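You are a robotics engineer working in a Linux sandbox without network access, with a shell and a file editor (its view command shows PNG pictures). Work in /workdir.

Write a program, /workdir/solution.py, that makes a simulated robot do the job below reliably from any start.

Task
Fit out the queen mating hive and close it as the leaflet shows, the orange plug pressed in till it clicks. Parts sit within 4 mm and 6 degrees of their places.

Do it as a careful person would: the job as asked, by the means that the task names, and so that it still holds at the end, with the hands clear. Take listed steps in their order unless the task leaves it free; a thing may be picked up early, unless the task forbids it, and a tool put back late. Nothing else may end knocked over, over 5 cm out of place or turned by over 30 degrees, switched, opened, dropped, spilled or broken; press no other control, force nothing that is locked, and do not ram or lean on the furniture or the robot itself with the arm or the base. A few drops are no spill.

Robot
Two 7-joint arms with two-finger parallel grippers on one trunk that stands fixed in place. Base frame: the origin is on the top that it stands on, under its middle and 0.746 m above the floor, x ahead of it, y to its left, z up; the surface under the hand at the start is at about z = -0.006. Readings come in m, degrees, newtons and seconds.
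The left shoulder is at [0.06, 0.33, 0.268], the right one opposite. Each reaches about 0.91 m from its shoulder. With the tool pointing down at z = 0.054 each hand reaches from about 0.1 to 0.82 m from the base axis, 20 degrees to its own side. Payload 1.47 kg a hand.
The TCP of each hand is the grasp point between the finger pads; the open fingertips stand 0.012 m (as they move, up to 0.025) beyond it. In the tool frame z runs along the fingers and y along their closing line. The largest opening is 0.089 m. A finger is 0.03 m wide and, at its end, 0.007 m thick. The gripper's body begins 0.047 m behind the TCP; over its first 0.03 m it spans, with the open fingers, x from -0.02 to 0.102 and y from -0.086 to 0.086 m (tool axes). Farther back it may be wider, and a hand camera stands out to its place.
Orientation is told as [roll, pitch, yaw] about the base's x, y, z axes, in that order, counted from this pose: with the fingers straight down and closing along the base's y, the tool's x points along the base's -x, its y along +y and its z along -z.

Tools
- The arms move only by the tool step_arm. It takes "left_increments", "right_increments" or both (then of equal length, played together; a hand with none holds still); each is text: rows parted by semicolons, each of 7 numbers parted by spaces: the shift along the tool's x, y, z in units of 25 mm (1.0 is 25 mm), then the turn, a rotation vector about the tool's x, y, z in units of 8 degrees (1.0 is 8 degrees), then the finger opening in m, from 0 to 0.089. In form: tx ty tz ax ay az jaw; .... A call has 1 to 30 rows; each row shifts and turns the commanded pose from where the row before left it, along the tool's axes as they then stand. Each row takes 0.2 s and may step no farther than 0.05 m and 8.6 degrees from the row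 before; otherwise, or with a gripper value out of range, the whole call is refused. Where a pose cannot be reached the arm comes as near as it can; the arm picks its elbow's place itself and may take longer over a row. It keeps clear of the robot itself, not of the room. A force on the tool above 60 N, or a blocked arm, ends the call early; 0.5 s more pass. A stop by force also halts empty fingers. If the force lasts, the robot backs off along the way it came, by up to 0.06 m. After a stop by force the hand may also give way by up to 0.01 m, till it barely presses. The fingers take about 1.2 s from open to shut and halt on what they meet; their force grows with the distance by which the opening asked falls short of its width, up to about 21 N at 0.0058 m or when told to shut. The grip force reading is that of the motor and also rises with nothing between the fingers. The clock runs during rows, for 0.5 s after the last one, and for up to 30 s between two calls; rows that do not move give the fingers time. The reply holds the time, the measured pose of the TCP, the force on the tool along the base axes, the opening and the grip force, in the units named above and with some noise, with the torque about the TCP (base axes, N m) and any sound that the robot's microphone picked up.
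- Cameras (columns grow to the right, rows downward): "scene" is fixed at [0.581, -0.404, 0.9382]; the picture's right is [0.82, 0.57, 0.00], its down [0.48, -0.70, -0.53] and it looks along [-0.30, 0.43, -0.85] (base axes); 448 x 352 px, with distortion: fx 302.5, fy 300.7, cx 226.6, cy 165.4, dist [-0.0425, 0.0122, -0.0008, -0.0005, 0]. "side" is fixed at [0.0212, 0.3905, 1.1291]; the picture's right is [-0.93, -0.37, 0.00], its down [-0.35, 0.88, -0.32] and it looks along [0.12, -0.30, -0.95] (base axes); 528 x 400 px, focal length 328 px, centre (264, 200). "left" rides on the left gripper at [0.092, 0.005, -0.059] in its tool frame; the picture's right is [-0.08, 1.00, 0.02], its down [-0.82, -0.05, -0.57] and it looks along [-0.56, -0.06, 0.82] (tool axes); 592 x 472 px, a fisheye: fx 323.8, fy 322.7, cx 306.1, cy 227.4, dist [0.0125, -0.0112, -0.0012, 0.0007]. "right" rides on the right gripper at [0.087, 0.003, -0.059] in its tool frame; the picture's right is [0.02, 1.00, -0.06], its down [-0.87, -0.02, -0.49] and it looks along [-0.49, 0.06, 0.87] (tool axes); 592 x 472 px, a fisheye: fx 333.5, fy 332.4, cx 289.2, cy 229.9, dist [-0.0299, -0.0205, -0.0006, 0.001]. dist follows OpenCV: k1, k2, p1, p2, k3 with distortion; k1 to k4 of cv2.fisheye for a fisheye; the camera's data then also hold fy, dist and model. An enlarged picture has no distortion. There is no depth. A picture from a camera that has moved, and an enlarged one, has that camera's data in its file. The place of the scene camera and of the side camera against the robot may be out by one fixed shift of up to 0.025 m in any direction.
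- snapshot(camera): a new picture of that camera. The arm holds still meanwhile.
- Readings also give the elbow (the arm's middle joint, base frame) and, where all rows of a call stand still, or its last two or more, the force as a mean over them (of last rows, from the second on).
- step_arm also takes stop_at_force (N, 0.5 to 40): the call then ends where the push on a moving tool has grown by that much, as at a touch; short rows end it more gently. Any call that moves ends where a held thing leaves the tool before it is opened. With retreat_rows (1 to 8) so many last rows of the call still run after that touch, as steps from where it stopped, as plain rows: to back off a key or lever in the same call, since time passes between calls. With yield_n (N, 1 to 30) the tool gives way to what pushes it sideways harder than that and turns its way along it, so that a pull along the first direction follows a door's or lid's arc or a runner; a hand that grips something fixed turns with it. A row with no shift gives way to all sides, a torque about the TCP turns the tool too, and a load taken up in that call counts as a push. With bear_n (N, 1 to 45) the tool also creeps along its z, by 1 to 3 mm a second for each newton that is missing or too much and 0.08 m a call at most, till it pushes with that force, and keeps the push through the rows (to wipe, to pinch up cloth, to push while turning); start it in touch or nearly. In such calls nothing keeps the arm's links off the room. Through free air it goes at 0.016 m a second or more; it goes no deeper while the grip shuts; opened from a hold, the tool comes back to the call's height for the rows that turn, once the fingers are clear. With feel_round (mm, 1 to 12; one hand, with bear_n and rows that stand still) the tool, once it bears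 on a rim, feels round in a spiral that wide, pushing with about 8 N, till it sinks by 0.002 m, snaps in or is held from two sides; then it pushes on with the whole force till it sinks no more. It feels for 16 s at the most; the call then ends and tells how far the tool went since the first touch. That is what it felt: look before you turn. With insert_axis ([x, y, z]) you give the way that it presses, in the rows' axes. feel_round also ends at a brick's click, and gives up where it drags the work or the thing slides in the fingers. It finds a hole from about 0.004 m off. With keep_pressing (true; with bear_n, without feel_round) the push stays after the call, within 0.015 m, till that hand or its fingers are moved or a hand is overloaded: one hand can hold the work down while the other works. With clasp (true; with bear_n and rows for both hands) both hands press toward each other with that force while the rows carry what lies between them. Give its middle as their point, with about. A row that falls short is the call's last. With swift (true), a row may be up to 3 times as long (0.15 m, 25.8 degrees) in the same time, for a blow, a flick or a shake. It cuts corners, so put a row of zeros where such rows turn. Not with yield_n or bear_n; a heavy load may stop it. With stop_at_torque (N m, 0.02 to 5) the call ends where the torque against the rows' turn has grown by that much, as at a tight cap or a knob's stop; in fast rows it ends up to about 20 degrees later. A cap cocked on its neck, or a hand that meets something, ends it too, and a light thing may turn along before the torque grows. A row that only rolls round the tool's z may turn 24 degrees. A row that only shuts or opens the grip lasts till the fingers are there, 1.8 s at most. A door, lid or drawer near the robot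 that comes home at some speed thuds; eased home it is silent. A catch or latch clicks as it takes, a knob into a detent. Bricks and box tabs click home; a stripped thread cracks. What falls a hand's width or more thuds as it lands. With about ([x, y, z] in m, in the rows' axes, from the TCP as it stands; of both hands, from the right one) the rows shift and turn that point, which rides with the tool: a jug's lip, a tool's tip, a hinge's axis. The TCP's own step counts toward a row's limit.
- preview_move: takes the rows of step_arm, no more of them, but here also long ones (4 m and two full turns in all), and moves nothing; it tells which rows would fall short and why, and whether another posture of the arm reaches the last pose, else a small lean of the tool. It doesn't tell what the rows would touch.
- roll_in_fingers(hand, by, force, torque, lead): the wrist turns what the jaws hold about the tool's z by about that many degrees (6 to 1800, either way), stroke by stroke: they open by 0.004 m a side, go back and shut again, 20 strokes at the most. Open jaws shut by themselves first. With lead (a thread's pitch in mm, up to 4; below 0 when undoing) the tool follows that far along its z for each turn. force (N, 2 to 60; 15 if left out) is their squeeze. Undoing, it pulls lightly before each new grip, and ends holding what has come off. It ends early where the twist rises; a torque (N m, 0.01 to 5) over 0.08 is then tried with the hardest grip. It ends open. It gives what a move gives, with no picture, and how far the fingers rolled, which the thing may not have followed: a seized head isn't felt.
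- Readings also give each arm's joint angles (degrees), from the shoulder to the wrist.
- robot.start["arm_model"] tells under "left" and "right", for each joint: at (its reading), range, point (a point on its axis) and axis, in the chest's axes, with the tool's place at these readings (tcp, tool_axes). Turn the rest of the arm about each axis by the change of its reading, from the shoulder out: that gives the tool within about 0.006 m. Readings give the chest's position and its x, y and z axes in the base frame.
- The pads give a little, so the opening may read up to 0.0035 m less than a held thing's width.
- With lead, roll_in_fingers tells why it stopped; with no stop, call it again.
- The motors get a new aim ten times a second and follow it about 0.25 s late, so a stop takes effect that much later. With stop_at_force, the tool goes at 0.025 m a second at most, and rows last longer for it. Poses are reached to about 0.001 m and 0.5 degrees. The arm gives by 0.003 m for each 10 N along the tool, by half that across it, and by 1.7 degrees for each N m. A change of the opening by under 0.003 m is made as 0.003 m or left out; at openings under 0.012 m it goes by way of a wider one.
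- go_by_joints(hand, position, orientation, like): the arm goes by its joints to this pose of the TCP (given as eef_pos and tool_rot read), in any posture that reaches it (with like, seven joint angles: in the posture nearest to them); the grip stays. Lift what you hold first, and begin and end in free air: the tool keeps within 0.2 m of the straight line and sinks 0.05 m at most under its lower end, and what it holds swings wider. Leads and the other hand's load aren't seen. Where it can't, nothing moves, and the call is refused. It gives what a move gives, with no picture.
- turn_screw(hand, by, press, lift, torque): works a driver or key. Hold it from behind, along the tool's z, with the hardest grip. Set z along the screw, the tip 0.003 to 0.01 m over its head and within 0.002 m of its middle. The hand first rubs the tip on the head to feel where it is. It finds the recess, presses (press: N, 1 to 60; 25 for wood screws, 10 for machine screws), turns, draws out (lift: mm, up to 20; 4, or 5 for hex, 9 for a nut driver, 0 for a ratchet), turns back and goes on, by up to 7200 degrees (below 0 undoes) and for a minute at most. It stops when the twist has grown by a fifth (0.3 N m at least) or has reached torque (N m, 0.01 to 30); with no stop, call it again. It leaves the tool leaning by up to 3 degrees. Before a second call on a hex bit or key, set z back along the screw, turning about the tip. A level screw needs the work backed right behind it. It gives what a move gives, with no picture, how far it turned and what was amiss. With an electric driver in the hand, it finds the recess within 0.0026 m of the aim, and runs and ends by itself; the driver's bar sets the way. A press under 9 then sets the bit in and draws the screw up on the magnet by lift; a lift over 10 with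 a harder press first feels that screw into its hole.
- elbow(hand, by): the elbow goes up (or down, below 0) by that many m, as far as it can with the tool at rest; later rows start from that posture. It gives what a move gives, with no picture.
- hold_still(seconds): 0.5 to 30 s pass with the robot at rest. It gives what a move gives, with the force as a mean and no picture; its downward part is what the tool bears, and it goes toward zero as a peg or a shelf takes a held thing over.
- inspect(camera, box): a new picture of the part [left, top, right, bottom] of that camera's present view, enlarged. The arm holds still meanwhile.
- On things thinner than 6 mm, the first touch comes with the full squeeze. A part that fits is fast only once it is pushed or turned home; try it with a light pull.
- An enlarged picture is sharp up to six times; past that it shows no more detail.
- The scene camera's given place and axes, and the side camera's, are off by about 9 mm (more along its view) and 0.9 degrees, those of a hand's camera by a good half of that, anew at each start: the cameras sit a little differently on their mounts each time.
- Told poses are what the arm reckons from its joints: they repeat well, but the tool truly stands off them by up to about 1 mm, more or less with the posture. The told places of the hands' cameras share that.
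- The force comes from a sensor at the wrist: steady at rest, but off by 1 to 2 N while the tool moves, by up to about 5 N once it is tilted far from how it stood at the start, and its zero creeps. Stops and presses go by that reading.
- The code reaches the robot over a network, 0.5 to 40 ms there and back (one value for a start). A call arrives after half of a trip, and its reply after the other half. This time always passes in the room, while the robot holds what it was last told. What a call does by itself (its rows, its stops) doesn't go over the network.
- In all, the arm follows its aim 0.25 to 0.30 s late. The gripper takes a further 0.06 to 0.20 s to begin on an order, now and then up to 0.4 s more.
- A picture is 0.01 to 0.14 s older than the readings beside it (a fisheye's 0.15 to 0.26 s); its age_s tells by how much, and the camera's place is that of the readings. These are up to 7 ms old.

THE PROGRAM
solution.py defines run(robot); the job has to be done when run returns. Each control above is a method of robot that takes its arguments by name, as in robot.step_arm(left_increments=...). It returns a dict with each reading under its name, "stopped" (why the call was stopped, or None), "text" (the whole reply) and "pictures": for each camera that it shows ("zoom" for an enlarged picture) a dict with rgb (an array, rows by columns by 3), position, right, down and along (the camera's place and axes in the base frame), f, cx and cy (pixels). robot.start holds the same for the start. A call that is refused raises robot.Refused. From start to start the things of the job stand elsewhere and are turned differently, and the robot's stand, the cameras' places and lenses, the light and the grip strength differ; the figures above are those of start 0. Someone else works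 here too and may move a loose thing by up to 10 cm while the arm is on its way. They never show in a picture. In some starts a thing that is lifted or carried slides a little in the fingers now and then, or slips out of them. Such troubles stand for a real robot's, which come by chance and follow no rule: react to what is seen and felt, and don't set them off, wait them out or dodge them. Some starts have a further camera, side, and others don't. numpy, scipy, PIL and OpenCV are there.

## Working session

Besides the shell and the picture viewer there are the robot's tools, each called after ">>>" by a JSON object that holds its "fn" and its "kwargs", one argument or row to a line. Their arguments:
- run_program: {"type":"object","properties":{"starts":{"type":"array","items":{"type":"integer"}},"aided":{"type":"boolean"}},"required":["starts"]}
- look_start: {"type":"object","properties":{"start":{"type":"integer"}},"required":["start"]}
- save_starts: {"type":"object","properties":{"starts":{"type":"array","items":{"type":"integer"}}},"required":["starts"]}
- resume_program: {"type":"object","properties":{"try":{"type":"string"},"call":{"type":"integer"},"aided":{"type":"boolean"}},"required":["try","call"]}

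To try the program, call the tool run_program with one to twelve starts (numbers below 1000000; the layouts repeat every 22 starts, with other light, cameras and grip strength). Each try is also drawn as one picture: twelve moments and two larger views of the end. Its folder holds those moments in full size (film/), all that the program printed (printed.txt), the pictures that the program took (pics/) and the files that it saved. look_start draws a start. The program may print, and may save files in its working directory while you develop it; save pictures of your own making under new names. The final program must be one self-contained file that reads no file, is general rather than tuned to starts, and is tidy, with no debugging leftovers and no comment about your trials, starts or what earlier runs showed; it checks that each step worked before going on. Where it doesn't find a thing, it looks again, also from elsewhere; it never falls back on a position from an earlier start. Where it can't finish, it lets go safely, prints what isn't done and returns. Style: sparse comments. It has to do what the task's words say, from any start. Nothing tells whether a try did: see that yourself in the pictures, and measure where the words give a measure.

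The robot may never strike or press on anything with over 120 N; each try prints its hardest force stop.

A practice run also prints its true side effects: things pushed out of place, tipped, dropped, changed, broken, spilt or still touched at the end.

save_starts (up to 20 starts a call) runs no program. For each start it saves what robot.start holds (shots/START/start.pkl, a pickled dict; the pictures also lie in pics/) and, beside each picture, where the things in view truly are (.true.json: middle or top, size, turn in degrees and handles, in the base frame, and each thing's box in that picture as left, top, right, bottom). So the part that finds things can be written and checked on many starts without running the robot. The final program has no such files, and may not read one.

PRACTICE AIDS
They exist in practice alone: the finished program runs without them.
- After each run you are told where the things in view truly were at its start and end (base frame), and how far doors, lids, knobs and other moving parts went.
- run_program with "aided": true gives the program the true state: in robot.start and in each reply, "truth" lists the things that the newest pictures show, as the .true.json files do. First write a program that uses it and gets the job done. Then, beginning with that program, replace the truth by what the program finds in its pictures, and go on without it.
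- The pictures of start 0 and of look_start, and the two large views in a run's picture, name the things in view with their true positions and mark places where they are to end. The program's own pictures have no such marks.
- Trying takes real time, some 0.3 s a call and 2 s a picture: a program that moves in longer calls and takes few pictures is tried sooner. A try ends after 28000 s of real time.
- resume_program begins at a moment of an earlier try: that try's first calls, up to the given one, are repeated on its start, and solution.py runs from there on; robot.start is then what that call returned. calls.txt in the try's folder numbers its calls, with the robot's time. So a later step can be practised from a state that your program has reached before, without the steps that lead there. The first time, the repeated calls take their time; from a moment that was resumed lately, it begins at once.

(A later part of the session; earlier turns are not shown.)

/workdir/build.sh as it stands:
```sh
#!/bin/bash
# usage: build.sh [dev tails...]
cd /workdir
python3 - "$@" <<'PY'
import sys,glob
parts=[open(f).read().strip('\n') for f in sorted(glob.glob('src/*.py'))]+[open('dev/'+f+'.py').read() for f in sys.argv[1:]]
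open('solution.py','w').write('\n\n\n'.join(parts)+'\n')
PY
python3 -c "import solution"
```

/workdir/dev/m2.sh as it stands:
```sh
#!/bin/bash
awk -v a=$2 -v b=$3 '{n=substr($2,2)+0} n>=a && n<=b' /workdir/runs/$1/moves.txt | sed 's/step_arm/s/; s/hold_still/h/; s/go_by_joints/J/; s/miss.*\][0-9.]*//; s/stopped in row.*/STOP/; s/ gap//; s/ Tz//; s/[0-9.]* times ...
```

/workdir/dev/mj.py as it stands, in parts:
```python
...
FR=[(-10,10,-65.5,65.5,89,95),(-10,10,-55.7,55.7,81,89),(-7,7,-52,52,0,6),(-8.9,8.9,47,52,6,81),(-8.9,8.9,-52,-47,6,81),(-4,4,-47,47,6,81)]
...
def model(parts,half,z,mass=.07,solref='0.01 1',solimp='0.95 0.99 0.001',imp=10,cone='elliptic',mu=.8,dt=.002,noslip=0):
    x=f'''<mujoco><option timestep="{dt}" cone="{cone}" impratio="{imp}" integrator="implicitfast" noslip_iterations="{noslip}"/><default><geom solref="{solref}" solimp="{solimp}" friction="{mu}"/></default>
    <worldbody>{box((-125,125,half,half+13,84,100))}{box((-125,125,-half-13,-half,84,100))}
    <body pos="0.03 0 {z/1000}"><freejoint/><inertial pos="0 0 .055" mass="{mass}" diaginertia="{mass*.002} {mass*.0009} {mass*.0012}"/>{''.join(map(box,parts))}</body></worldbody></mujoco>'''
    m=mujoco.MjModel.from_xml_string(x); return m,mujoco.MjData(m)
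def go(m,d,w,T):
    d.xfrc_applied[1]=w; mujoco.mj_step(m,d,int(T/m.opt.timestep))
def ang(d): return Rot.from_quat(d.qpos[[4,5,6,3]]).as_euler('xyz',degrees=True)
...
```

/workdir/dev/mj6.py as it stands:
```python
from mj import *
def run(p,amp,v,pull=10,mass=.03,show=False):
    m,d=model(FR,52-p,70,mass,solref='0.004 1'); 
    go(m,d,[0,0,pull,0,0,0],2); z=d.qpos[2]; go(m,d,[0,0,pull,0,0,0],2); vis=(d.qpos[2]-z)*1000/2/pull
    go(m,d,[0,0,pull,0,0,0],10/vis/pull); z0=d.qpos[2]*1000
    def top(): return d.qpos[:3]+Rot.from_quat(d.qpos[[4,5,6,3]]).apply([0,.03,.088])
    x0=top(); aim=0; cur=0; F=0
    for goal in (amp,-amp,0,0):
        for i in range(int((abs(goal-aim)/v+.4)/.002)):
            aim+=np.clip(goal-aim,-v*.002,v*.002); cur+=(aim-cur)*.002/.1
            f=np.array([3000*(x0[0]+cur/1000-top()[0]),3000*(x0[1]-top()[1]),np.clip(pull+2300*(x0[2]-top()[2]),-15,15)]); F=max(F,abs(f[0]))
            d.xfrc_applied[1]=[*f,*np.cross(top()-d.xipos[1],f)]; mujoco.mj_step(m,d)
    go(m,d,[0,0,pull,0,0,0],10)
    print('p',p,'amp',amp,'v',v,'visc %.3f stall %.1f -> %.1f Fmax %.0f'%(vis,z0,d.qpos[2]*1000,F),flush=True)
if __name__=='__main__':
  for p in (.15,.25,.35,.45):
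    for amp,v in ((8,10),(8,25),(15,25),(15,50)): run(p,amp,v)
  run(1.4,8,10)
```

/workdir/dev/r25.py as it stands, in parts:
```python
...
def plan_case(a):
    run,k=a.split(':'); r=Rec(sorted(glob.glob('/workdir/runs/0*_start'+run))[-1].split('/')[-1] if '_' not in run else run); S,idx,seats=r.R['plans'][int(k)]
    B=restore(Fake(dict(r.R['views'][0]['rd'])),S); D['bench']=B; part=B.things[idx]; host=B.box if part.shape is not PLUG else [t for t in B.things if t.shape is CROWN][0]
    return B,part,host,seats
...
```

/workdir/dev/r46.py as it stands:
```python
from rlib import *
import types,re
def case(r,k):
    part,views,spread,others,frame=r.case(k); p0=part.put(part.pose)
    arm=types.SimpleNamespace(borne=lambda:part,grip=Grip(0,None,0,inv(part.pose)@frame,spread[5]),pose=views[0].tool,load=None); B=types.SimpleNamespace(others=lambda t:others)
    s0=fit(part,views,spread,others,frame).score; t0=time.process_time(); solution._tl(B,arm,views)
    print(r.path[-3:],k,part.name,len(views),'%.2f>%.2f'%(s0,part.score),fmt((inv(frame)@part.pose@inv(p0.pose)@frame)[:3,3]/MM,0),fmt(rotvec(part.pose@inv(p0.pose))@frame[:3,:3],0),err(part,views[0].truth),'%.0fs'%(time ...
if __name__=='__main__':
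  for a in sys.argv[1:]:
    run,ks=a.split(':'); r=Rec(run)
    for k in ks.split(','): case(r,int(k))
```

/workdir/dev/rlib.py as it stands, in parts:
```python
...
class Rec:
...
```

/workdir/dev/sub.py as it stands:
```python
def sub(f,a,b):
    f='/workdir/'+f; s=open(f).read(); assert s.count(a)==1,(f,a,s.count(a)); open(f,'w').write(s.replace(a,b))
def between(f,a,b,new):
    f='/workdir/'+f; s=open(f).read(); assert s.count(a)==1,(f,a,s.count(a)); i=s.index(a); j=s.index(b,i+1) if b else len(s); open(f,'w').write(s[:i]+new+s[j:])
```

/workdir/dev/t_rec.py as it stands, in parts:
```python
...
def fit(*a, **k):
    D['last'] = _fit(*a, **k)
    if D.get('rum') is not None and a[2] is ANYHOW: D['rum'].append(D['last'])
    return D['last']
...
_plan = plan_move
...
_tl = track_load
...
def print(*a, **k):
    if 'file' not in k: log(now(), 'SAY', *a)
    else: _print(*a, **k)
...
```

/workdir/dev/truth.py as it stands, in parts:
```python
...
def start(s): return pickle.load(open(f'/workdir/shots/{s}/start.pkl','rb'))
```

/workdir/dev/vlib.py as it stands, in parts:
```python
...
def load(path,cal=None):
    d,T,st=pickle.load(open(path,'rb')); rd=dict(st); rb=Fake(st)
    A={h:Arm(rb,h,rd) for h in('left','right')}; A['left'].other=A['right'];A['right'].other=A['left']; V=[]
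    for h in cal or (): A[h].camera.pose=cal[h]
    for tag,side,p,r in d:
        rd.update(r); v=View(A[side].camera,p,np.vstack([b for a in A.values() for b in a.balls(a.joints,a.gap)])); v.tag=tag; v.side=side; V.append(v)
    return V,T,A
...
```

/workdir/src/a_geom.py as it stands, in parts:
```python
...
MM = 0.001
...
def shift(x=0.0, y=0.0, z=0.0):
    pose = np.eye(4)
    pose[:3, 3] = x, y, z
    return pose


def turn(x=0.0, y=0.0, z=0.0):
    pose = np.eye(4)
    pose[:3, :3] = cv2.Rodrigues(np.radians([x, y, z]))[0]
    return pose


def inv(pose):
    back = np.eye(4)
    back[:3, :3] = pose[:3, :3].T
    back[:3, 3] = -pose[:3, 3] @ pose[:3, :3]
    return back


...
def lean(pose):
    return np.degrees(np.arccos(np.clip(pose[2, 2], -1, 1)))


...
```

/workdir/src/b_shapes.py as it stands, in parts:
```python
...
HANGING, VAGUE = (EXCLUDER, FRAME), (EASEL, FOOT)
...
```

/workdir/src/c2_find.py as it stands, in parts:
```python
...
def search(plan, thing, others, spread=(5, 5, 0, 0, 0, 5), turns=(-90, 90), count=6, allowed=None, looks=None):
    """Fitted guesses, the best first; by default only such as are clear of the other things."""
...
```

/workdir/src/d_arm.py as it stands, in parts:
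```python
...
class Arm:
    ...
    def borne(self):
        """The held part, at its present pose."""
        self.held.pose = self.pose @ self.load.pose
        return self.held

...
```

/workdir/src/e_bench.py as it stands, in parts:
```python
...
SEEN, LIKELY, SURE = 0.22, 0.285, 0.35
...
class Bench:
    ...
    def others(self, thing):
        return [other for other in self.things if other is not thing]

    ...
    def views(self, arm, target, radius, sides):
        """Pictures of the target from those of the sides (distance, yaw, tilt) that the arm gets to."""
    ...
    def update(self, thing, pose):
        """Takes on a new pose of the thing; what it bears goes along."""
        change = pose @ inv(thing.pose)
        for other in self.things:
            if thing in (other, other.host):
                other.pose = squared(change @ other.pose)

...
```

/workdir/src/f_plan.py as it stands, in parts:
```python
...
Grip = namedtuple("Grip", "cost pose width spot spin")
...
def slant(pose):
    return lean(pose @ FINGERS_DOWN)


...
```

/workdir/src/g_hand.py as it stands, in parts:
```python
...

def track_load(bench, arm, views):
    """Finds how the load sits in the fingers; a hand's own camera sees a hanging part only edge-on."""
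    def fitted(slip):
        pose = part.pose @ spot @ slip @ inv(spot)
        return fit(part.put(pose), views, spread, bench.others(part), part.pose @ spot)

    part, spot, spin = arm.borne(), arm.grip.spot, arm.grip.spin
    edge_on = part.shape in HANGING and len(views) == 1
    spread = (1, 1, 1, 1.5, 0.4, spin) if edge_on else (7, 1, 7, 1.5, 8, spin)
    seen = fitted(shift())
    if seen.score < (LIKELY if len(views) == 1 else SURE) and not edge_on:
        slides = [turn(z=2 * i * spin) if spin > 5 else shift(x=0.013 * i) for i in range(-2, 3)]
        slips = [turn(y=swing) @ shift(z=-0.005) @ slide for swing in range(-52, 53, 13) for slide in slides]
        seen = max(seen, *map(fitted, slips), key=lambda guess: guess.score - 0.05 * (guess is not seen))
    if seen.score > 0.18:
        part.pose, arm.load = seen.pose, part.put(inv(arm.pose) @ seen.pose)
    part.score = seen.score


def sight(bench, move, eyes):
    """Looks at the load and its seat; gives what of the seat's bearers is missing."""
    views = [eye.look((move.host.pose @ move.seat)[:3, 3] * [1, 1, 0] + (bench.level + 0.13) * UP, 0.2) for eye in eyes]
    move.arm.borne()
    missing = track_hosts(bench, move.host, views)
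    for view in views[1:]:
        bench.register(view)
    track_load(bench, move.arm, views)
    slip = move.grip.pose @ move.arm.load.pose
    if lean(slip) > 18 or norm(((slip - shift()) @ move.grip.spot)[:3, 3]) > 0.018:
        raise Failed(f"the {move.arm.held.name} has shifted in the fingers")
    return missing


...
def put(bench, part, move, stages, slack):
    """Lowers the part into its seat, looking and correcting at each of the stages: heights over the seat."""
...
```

```bash
cd /workdir/dev && cat > mj7.py <<'EOF'
from mj6 import *
for p in (.25,.4,.5,.6,.7,.85):
    for amp,v in ((15,75),(20,100),(30,150),(40,200),(50,250)): run(p,amp,v,mass=.021)
EOF
timeout 400 python3 mj7.py; cd ..; dev/m2.sh 033_start201 427 800 60 | awk 'NR%25==0'; grep PLAN runs/033_start201/out.txt | tail -3 | cut -c1-120;  grep PLAN runs/033_start215/out.txt | tail -1 | cut -c1-120; dev/m2.sh 033_start215 790 1000 60 | awk 'NR%20==0'
```

```text
p 0.25 amp 15 v 75 visc 0.054 stall 78.1 -> 81.6 Fmax 13
p 0.25 amp 20 v 100 visc 0.054 stall 78.1 -> 82.2 Fmax 15
p 0.25 amp 30 v 150 visc 0.054 stall 78.1 -> 82.7 Fmax 18
p 0.25 amp 40 v 200 visc 0.054 stall 78.1 -> 83.1 Fmax 20
p 0.25 amp 50 v 250 visc 0.054 stall 78.1 -> 83.4 Fmax 23
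p 0.4 amp 15 v 75 visc 0.045 stall 78.1 -> 78.1 Fmax 18
p 0.4 amp 20 v 100 visc 0.045 stall 78.1 -> 78.3 Fmax 21
p 0.4 amp 30 v 150 visc 0.045 stall 78.1 -> 80.9 Fmax 27
p 0.4 amp 40 v 200 visc 0.045 stall 78.1 -> 81.0 Fmax 29
p 0.4 amp 50 v 250 visc 0.045 stall 78.1 -> 78.4 Fmax 31
p 0.5 amp 15 v 75 visc 0.036 stall 78.1 -> 78.1 Fmax 24
p 0.5 amp 20 v 100 visc 0.036 stall 78.1 -> 78.1 Fmax 28
p 0.5 amp 30 v 150 visc 0.036 stall 78.1 -> 78.1 Fmax 33
p 0.5 amp 40 v 200 visc 0.036 stall 78.1 -> 78.1 Fmax 37
p 0.5 amp 50 v 250 visc 0.036 stall 78.1 -> 78.1 Fmax 42
p 0.6 amp 15 v 75 visc 0.027 stall 78.1 -> 78.1 Fmax 35
p 0.6 amp 20 v 100 visc 0.027 stall 78.1 -> 78.1 Fmax 39
p 0.6 amp 30 v 150 visc 0.027 stall 78.1 -> 78.1 Fmax 45
p 0.6 amp 40 v 200 visc 0.027 stall 78.1 -> 78.1 Fmax 54
p 0.6 amp 50 v 250 visc 0.027 stall 78.1 -> 78.1 Fmax 60
p 0.7 amp 15 v 75 visc 0.020 stall 78.1 -> 78.1 Fmax 41
p 0.7 amp 20 v 100 visc 0.020 stall 78.1 -> 78.1 Fmax 54
p 0.7 amp 30 v 150 visc 0.020 stall 78.1 -> 78.1 Fmax 65
p 0.7 amp 40 v 200 visc 0.020 stall 78.1 -> 78.0 Fmax 75
p 0.7 amp 50 v 250 visc 0.020 stall 78.1 -> 78.0 Fmax 87
p 0.85 amp 15 v 75 visc 0.014 stall 78.1 -> 78.1 Fmax 44
p 0.85 amp 20 v 100 visc 0.014 stall 78.1 -> 78.1 Fmax 59
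p 0.85 amp 30 v 150 visc 0.014 stall 78.1 -> 78.0 Fmax 88
p 0.85 amp 40 v 200 visc 0.014 stall 78.1 -> 77.8 Fmax 109
p 0.85 amp 50 v 250 visc 0.014 stall 78.1 -> 77.6 Fmax 122
 932 #451 l s [383 -460 114.4] [-1.8 3.9 14.8] 0.0 0.01 
 983 #476 r h [421 -616 121.2] [1.2 -1.1 -6.1] 21.7 0.03 
1106 #501 r h [421 -616 124.7] [-0.3 -0.7 -4.0] 21.7 0.23 
1221 #526 r h [420 -616 128.5] [0.7 -0.8 -5.9] 21.7 0.05 
1344 #551 r h [420 -616 132.2] [-0.1 -1.1 -4.7] 21.7 0.04 
1467 #576 r h [421 -616 135.5] [-1.0 -1.6 -3.6] 21.7 0.11 
1582 #601 r h [420 -617 138.4] [-1.5 -2.4 -5.8] 21.7 0.14 
1713 #626 r h [421 -616 141.3] [-2.1 -2.5 -4.1] 21.7 0.11 
1836 #651 r h [421 -616 144.8] [-0.7 -0.8 -3.5] 21.7 0.16 
1947 #676 r s [421 -616 148.5] [0.0 -0.7 -0.1] 25.3 0.00 
2012 #701 r h [421 -615 147.4] [0.6 -0.9 -4.1] 21.7 -0.04 
2127 #726 r h [422 -616 151.5] [-0.3 1.3 -7.2] 21.7 -0.03 
2250 #751 r h [421 -615 155.7] [-0.4 -0.9 -4.5] 21.7 -0.04 
2365 #776 r h [422 -615 159.1] [-0.7 1.3 -5.7] 21.7 -0.05 
 746 #351 PLAN 5 frame  right to box slant 0/0 drop 2 cost 0.1 
 846 #413 PLAN 6 frame  right to box slant 0/0 drop 2 cost 0.1 
 905 #432 PLAN 7 frame  right to box slant 1/0 drop 2 cost 1.3 pull 8.5 at [-95 63 131] slant 40
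2053 #749 PLAN 7 frame  right to box slant 1/0 drop 1 cost 1.4 pull 8.2 at [-28 -67 129] slant 40
2210 #809 r h [472 -364 137.0] [-2.9 2.0 -7.7] 21.3 0.02 
2305 #829 r h [472 -364 141.6] [0.1 1.0 -4.6] 21.3 0.01 
2388 #849 r s [472 -364 146.1] [0.9 0.9 -9.2] 21.3 0.00 
2475 #869 r s [472 -364 150.2] [-0.3 1.7 -8.8] 21.3 0.04 
2566 #889 r h [472 -364 154.6] [0.9 1.6 -4.9] 21.3 0.08 
2654 #909 r h [472 -364 158.9] [-0.4 2.0 -5.6] 21.3 0.05 
2741 #929 r h [472 -364 163.5] [-0.9 2.0 -6.0] 21.3 0.08 
2828 #949 r h [472 -364 167.9] [-4.4 2.3 -6.1] 21.3 0.09 
2915 #969 r h [471 -364 172.5] [0.1 2.4 -4.9] 21.3 0.08 
2998 #989 r s [472 -364 176.6] [-1.0 2.0 -0.3] 25.5 0.01 
```

```bash
cd /workdir; ls runs | awk -F'start' '$2%22==14' | tr '\n' ' '; grep -E "SAY|STEP|PLAN" runs/030_start168/out.txt | tail -8 | cut -c1-130; grep -c slides src/g_hand.py
```

```text
012_start14 013_start14 015_start36 016_start36 017_start36 027_start102 030_start168 033_start212 1757 #541 SAY excluder: the excluder slipped out of the fingers
1788 #562 PLAN 5 excluder  right to box slant 0/0 drop 2 cost 2.4  
1890 #616 STEP 4 frame
1890 #616 PLAN 6 frame  right to box slant 0/0 drop 1 cost 0.1  
1989 #638 SAY frame: the frame is pinched in the stand
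1996 #643 PLAN 7 frame  right to box slant 1/0 drop 1 cost 0.4 pull 10.7 at [-75 62 125] slant 0
2766 #832 SAY frame: the frame sticks fast between the stand's rails
2777 #838 SAY Stopped: the frame could not be put in its place. Not done: frame, frame, frame, frame, lid, crown board, plug, roof
3
```

```bash
cd /workdir && dev/m2.sh 030_start168 624 640 60; dev/m2.sh 030_start168 665 832 60 | awk 'NR%6==0'
```

```text
1908 #624 r s [543 104 134.5] [0.4 0.6 0.8] 29.1 -0.09 STOP
1910 #625 r h [543 104 134.6] [0.2 0.3 0.7] 29.1 -0.09 
1911 #626 r s [543 104 135.0] [0.0 0.4 1.1] 20.8 -0.07 
1912 #627 r s [543 103 135.4] [-0.1 0.5 -2.9] 20.8 -0.06 
1913 #628 r h [543 104 136.2] [-0.3 0.1 -3.0] 20.8 -0.04 
1923 #629 r h [543 104 136.3] [-0.3 0.3 -2.7] 20.8 -0.04 
1934 #630 r h [543 104 136.3] [-0.2 0.2 -2.8] 20.8 -0.05 
1944 #631 r h [543 104 136.5] [-0.2 0.5 -2.8] 20.8 -0.07 
1955 #632 r h [543 104 137.0] [-0.2 0.5 -1.7] 20.8 -0.05 
1965 #633 r h [543 104 137.2] [-0.2 0.5 -1.4] 20.8 -0.07 
1976 #634 r h [543 104 137.3] [-0.1 0.5 -0.9] 20.8 -0.07 
1986 #635 r h [543 104 137.3] [0.0 0.6 -0.7] 20.8 -0.06 
1987 #636 r s [543 103 138.8] [0.0 0.6 -3.1] 20.8 -0.08 
1988 #637 r h [543 104 139.2] [-0.2 0.5 -2.8] 20.8 -0.05 
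1989 #638 r s [543 104 137.2] [-0.1 0.3 -1.7] 20.8 -0.08 
1990 #639 l s [281 644 424.4] [-0.8 -0.3 -0.4] 59.6 -0.06 
1990 #640 r s [543 104 137.2] [-0.2 0.7 0.2] 24.8 -0.08 
2035 #670 r inspect [543 103 304.5] [-0.1 0.5 0.0] 60.0 0.00
2048 #676 r h [544 104 134.5] [-0.9 -0.1 2.7] 28.8 -0.06 
2057 #682 r s [544 103 135.2] [1.3 1.8 -8.7] 21.2 -0.05 
2076 #688 r h [544 104 138.2] [1.7 1.0 -10.9] 20.8 -0.02 
2104 #694 r h [545 104 142.1] [-1.4 0.7 -7.7] 21.2 0.15 
2131 #700 r h [545 103 145.4] [0.3 0.8 -5.2] 20.8 0.00 
2159 #706 r h [544 103 149.1] [-0.1 0.5 -4.8] 20.8 0.11 
2176 #712 r s [544 104 151.5] [0.9 1.2 -8.1] 20.8 0.19 
2204 #718 r s [544 104 155.3] [-1.7 -0.5 -5.3] 20.8 -0.02 
2224 #724 r h [544 104 158.3] [-0.2 1.7 -8.7] 20.8 -0.04 
2251 #730 r h [544 104 162.3] [-0.3 0.6 -6.3] 20.8 0.12 
2269 #736 r s [544 104 165.1] [0.2 1.4 -8.5] 20.8 -0.07 
2296 #742 r s [545 103 169.1] [-1.9 1.2 -4.7] 20.8 0.19 
2316 #748 r h [544 103 171.9] [0.2 0.6 -8.5] 20.8 0.11 
2343 #754 r h [544 103 175.9] [-0.5 0.5 -6.2] 20.8 -0.02 
2361 #760 r s [544 103 178.1] [0.3 1.2 -8.8] 20.8 0.13 
2388 #766 r s [545 104 182.1] [0.2 1.6 -8.1] 20.8 -0.07 
2416 #772 r s [544 104 185.3] [1.2 1.8 -5.5] 20.8 0.14 
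2436 #778 r h [545 103 188.0] [0.6 1.2 -8.5] 20.8 -0.05 
2463 #784 r h [544 103 191.7] [0.3 -0.3 -8.4] 20.8 -0.06 
2508 #790 r h [545 103 192.7] [0.4 0.8 -9.5] 20.8 -0.03 
2571 #796 r h [545 103 192.7] [0.6 1.0 -9.7] 20.8 -0.02 
2578 #802 r h [545 104 231.6] [-0.2 0.6 0.1] 60.0 -0.09 
2585 #808 r s [545 104 191.6] [0.0 0.6 0.2] 20.8 -0.10 
2595 #814 r h [545 104 191.7] [0.2 0.6 -9.5] 20.8 -0.16 
2640 #820 r h [545 103 192.0] [1.9 1.9 -13.4] 20.8 -0.16 
2703 #826 r h [545 103 192.1] [1.8 2.0 -13.3] 20.8 -0.16 
2766 #832 r h [545 103 192.1] [1.8 1.6 -13.1] 20.8 -0.16 
```

```bash
cd /workdir/dev && sed -i "s/mass,solref='0.004 1'); /mass,solref='0.004 1',solimp='0.95 0.99 0.0005'); /" mj6.py && cat > mj7.py <<'EOF'
from mj6 import *
for p in (.1,.17,.23,.3):
    for amp,v in ((10,50),(15,40),(15,75),(20,50),(20,100),(30,75)): run(p,amp,v,mass=.04)
run(.6,10,10,mass=.04)
EOF
timeout 400 python3 mj7.py
```

```text
p 0.1 amp 10 v 50 visc 0.029 stall 78.0 -> 80.3 Fmax 11
p 0.1 amp 15 v 40 visc 0.029 stall 78.0 -> 80.8 Fmax 11
p 0.1 amp 15 v 75 visc 0.029 stall 78.0 -> 80.6 Fmax 13
p 0.1 amp 20 v 50 visc 0.029 stall 78.0 -> 81.1 Fmax 12
p 0.1 amp 20 v 100 visc 0.029 stall 78.0 -> 80.9 Fmax 15
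p 0.1 amp 30 v 75 visc 0.029 stall 78.0 -> 81.8 Fmax 16
p 0.17 amp 10 v 50 visc 0.025 stall 78.0 -> 79.5 Fmax 16
p 0.17 amp 15 v 40 visc 0.025 stall 78.0 -> 79.6 Fmax 18
p 0.17 amp 15 v 75 visc 0.025 stall 78.0 -> 79.6 Fmax 20
p 0.17 amp 20 v 50 visc 0.025 stall 78.0 -> 79.7 Fmax 19
p 0.17 amp 20 v 100 visc 0.025 stall 78.0 -> 79.7 Fmax 22
p 0.17 amp 30 v 75 visc 0.025 stall 78.0 -> 80.3 Fmax 22
p 0.23 amp 10 v 50 visc 0.020 stall 78.0 -> 78.0 Fmax 20
p 0.23 amp 15 v 40 visc 0.020 stall 78.0 -> 78.0 Fmax 23
p 0.23 amp 15 v 75 visc 0.020 stall 78.0 -> 78.0 Fmax 26
p 0.23 amp 20 v 50 visc 0.020 stall 78.0 -> 78.0 Fmax 25
p 0.23 amp 20 v 100 visc 0.020 stall 78.0 -> 78.0 Fmax 28
p 0.23 amp 30 v 75 visc 0.020 stall 78.0 -> 78.0 Fmax 30
p 0.3 amp 10 v 50 visc 0.014 stall 78.0 -> 78.0 Fmax 29
p 0.3 amp 15 v 40 visc 0.014 stall 78.0 -> 78.0 Fmax 35
p 0.3 amp 15 v 75 visc 0.014 stall 78.0 -> 78.0 Fmax 38
p 0.3 amp 20 v 50 visc 0.014 stall 78.0 -> 78.0 Fmax 39
p 0.3 amp 20 v 100 visc 0.014 stall 78.0 -> 78.0 Fmax 42
p 0.3 amp 30 v 75 visc 0.014 stall 78.0 -> 78.0 Fmax 48
p 0.6 amp 10 v 10 visc 0.006 stall 78.0 -> 78.0 Fmax 26
```

```bash
cd /workdir/dev && cat > mj8.py <<'EOF'
from mj import *
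def run(p,y,pull,fy,fx,T,tz=0):
    m,d=model(FR,52-p,77.5,.04,solref='0.004 1',solimp='0.95 0.99 0.0005'); go(m,d,[0,0,10,0,0,0],5)
    def top(): return d.qpos[:3]+Rot.from_quat(d.qpos[[4,5,6,3]]).apply([0,y/1000,.088])
    for f,t in (([0,fy,pull],5),([fx,fy,pull],T),([0,fy,pull],8),([0,0,pull],4)):
        for i in range(int(t/.002)):
            d.xfrc_applied[1]=[*f,*np.cross(top()-d.xipos[1],f)+[0,0,tz]]; mujoco.mj_step(m,d)
            if f[0] and abs(ang(d)[1])>12: break
    vert={int(np.sign(c.pos[1])) for c in d.contact if abs(c.frame[2])>.7}
    return ''.join('+' if s>0 else '-' for s in sorted(vert)) or 'FREE'
for fx in (0,8,18):
  for y in (30,55):
    print('fx',fx,'y',y,[(fy,run(.23,y,12,fy,fx,4)) for fy in (-18,-12,-6,0,6,12,18)],flush=True)
EOF
timeout 500 python3 mj8.py
```

```text
fx 0 y 30 [(-18, '+'), (-12, '-+'), (-6, '-+'), (0, '-+'), (6, '-+'), (12, '-+'), (18, '-+')]
fx 0 y 55 [(-18, '+'), (-12, '+'), (-6, '+'), (0, '+'), (6, '+'), (12, '+'), (18, '+')]
fx 8 y 30 [(-18, '+'), (-12, '-+'), (-6, '-+'), (0, '-+'), (6, '-+'), (12, '-+'), (18, '-+')]
fx 8 y 55 [(-18, '+'), (-12, '+'), (-6, '+'), (0, '+'), (6, '+'), (12, '+'), (18, '+')]
fx 18 y 30 [(-18, '+'), (-12, '-+'), (-6, '-+'), (0, '-+'), (6, '-+'), (12, 'FREE'), (18, 'FREE')]
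fx 18 y 55 [(-18, '+'), (-12, '+'), (-6, '+'), (0, '+'), (6, '+'), (12, 'FREE'), (18, 'FREE')]
```

```bash
cd /workdir/dev; cat > /tmp/ed.py <<'EOF'
from sub import *
between('src/g_hand.py','def track_load(','def sight(','''def slips(grip):
    """The ways in which a part may come to hang in the fingers: a knob rolls and sags, a bar slides along."""
    shifts = [shift(x=x * MM) for x in range(-26, 27, 13)]
    if grip.spin > 5:
        shifts = [turn(x=sag) @ turn(z=roll * grip.spin) for sag in (-9, 0, 9) for roll in (-2, 0, 2)]
    return [turn(y=swing) @ shift(z=-0.004) @ way for swing in range(-52, 53, 13) for way in shifts]


def track_load(bench, arm, views):
    """Finds how the load sits in the fingers; a hand's own camera sees a hanging part only edge-on."""
    def fitted(pose, sag):
        spread = (1, 1, 1, sag, 0.4, spin) if edge_on else (7, 1, 7, sag, 8, spin)
        return fit(part.put(pose), views, spread, bench.others(part), part.pose @ spot)

    part, spot, spin = arm.borne(), arm.grip.spot, arm.grip.spin
    edge_on = part.shape in HANGING and len(views) == 1
    seen = fitted(part.pose, 1.5)
    if seen.score < (LIKELY if len(views) == 1 else SURE) and not edge_on:
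        found = [fitted(pose, 5) for pose in part.pose @ spot @ slips(arm.grip) @ inv(spot)]
        best = max(found, key=lambda guess: guess.score)
        seen = best if best.score > seen.score + 0.07 else seen
    if seen.score > 0.18:
        part.pose, arm.load = seen.pose, part.put(inv(arm.pose) @ seen.pose)
    part.score = seen.score


''')
EOF
PYTHONPATH=. python3 /tmp/ed.py; cd ..; ./build.sh t_common t_rec; cd dev; timeout 200 python3 r46.py 033_start212:49,51,61 033_start209:48,50 033_start219:108,110 031_start194:173; cat > r48.py <<'EOF'
from r46 import *
for f in sorted(glob.glob('/workdir/runs/03[012]_*/out.txt')):
    ks=[int(m.group(1)) for l in open(f) if (m:=re.search(r'track (\d+) [a-z ]+ held (\S+)',l)) and float(m.group(2))<.35]
    if not ks: continue
    r=Rec(f.split('/')[-2]); n=0
    for k in ks:
        F=r.fits[k]
        if n<3 and (len(F[1])==2 or F[0][0] not in('frame','excluder') and fit(*r.case(k)).score<.285): case(r,k); n+=1
EOF
timeout 350 python3 r48.py | cut -c1-100
```

```text
212 49 excluder 2 0.14>0.52 [24 -0 4] [0 -30 -0] - 4s
212 51 excluder 2 0.14>0.54 [22 0 15] [-0 -39 0] - 3s
212 61 excluder 2 0.09>0.54 [21 0 17] [-1 -51 0] - 3s
209 48 excluder 2 0.31>0.52 [11 0 -7] [0 6 0] - 4s
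209 50 excluder 2 0.26>0.56 [9 0 -4] [-1 3 0] - 4s
219 108 crown board 1 0.07>0.38 [-1 1 -3] [13 22 3] - 5s
219 110 crown board 1 0.31>0.34 [3 0 -7] [0 6 -1] - 0s
194 173 crown board 1 0.12>0.13 [0 0 0] [0 0 0] [-13.0 -4.7 34.3] y5.9 t0/38 5s
155 47 excluder 2 0.10>0.34 [4 1 -3] [3 35 1] [4.1 0.6 -0.9] y-1.5 t35/35 4s
155 49 excluder 2 0.12>0.37 [3 0 -3] [2 40 0] [4.0 0.2 -1.0] y-2.1 t41/40 4s
155 55 excluder 2 0.14>0.34 [3 0 -3] [2 44 0] [3.9 0.4 0.5] y-2.0 t45/44 4s
160 45 excluder 2 0.09>0.23 [-9 0 -3] [2 25 0] [-7.6 -6.1 0.0] y-3.2 t25/27 4s
162 40 excluder 2 0.24>0.23 [-2 -0 1] [0 1 0] [3.2 -2.1 -1.0] y-0.1 t0/4 4s
162 45 excluder 2 0.17>0.16 [0 0 -0] [0 0 0] [-6.5 6.1 -1.6] y-0.5 t0/12 3s
162 52 excluder 2 0.13>0.12 [-0 0 -0] [0 0 0] [-9.6 27.2 -18.3] y-5.1 t0/42 4s
182 26 float 1 0.24>0.25 [-4 -0 -3] [-1 -4 -0] [0.2 -1.5 -3.1] y0.3 t3/1 3s
182 133 roof 2 0.33>0.33 [-1 0 0] [-0 0 0] [-0.6 -0.4 -2.2] y0.8 t0/0 6s
182 136 roof 2 0.32>0.31 [0 0 -0] [-0 0 0] [-0.7 -0.3 -1.8] y0.4 t0/0 7s
184 23 float 1 0.28>0.48 [3 -0 3] [0 3 -0] [-1.3 -1.9 1.7] y0.2 t4/0 3s
184 26 float 1 0.26>0.30 [-1 -0 1] [-0 0 -0] [-0.6 -0.2 1.5] y0.3 t1/1 0s
191 129 roof 2 0.38>0.38 [-2 1 0] [-1 -0 -0] [-0.4 1.4 -1.7] y-0.3 t1/0 0s
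194 111 crown board 1 0.11>0.61 [-2 -0 -1] [4 44 10] [-0.4 0.5 -0.3] y0.4 t44/44 5s
194 113 crown board 1 0.22>0.50 [3 0 -6] [4 12 4] [0.9 -0.1 -1.7] y0.7 t26/24 5s
194 173 crown board 1 0.12>0.13 [0 0 0] [0 0 0] [-13.0 -4.7 34.3] y5.9 t0/38 5s
```

```bash
cd /workdir/dev && cat > r49.py <<'EOF'
from r25 import *
def held_case(run,plan,k):
    B,part,host,seats=plan_case('%s:%d'%(run,plan)); r=Rec(run); p,views,spread,others,frame=r.case(k); d=r.R['views'][views[0].id]
    B.arms[0].readings.update(d['rd']); arm=B.arms[d['side']=='right']
    for v in views: v.camera=B.arms[r.R['views'][v.id]['side']=='right'].camera
    part.pose=p.pose; part.host=arm; arm.held=part; arm.load=part.put(inv(arm.pose)@p.pose); arm.grip=Grip(0,inv(arm.load.pose),arm.gap,inv(p.pose)@frame,spread[5])
    solution._tl(B,arm,views); t0=time.process_time(); m=solution._plan(B,part,host,seats)
    print(run,k,'%.2f'%part.score,'lean %.0f'%lean(part.pose),m and (m.arm.side,m.host.name,'H' if m.start.giver else '','seat lean %.0f slant %.0f drop %.0f cost %.1f'%(lean(m.seat),slant(m.seat@m.grip.pose),m.drop/MM,m.cost)),'%.0fs'%(time.process_time()-t0),flush=True)
for a in ('033_start212',6,49),('033_start212',6,51),('033_start212',6,61),('033_start219',11,108),('033_start219',12,114),('031_start194',11,111): held_case(*a)
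EOF
timeout 550 python3 r49.py
```

```text
033_start212 49 0.52 lean 30 ('right', 'box', '', 'seat lean 0 slant 45 drop 1 cost 1.9') 0s
033_start212 51 0.54 lean 40 ('right', 'box', '', 'seat lean 0 slant 54 drop 2 cost 2.7') 0s
033_start212 61 0.54 lean 51 ('right', 'table', '', 'seat lean 51 slant 15 drop 0 cost 0.2') 5s
033_start219 108 0.38 lean 25 ('left', 'table', '', 'seat lean 25 slant 15 drop 0 cost 0.8') 5s
033_start219 114 0.38 lean 28 ('right', 'table', '', 'seat lean 28 slant 30 drop 0 cost 1.2') 6s
031_start194 111 0.61 lean 44 ('left', 'table', '', 'seat lean 44 slant 30 drop 0 cost 0.9') 3s
```

```bash
cd /workdir && ./build.sh t_common t_rec
```

```text
(no output)
```

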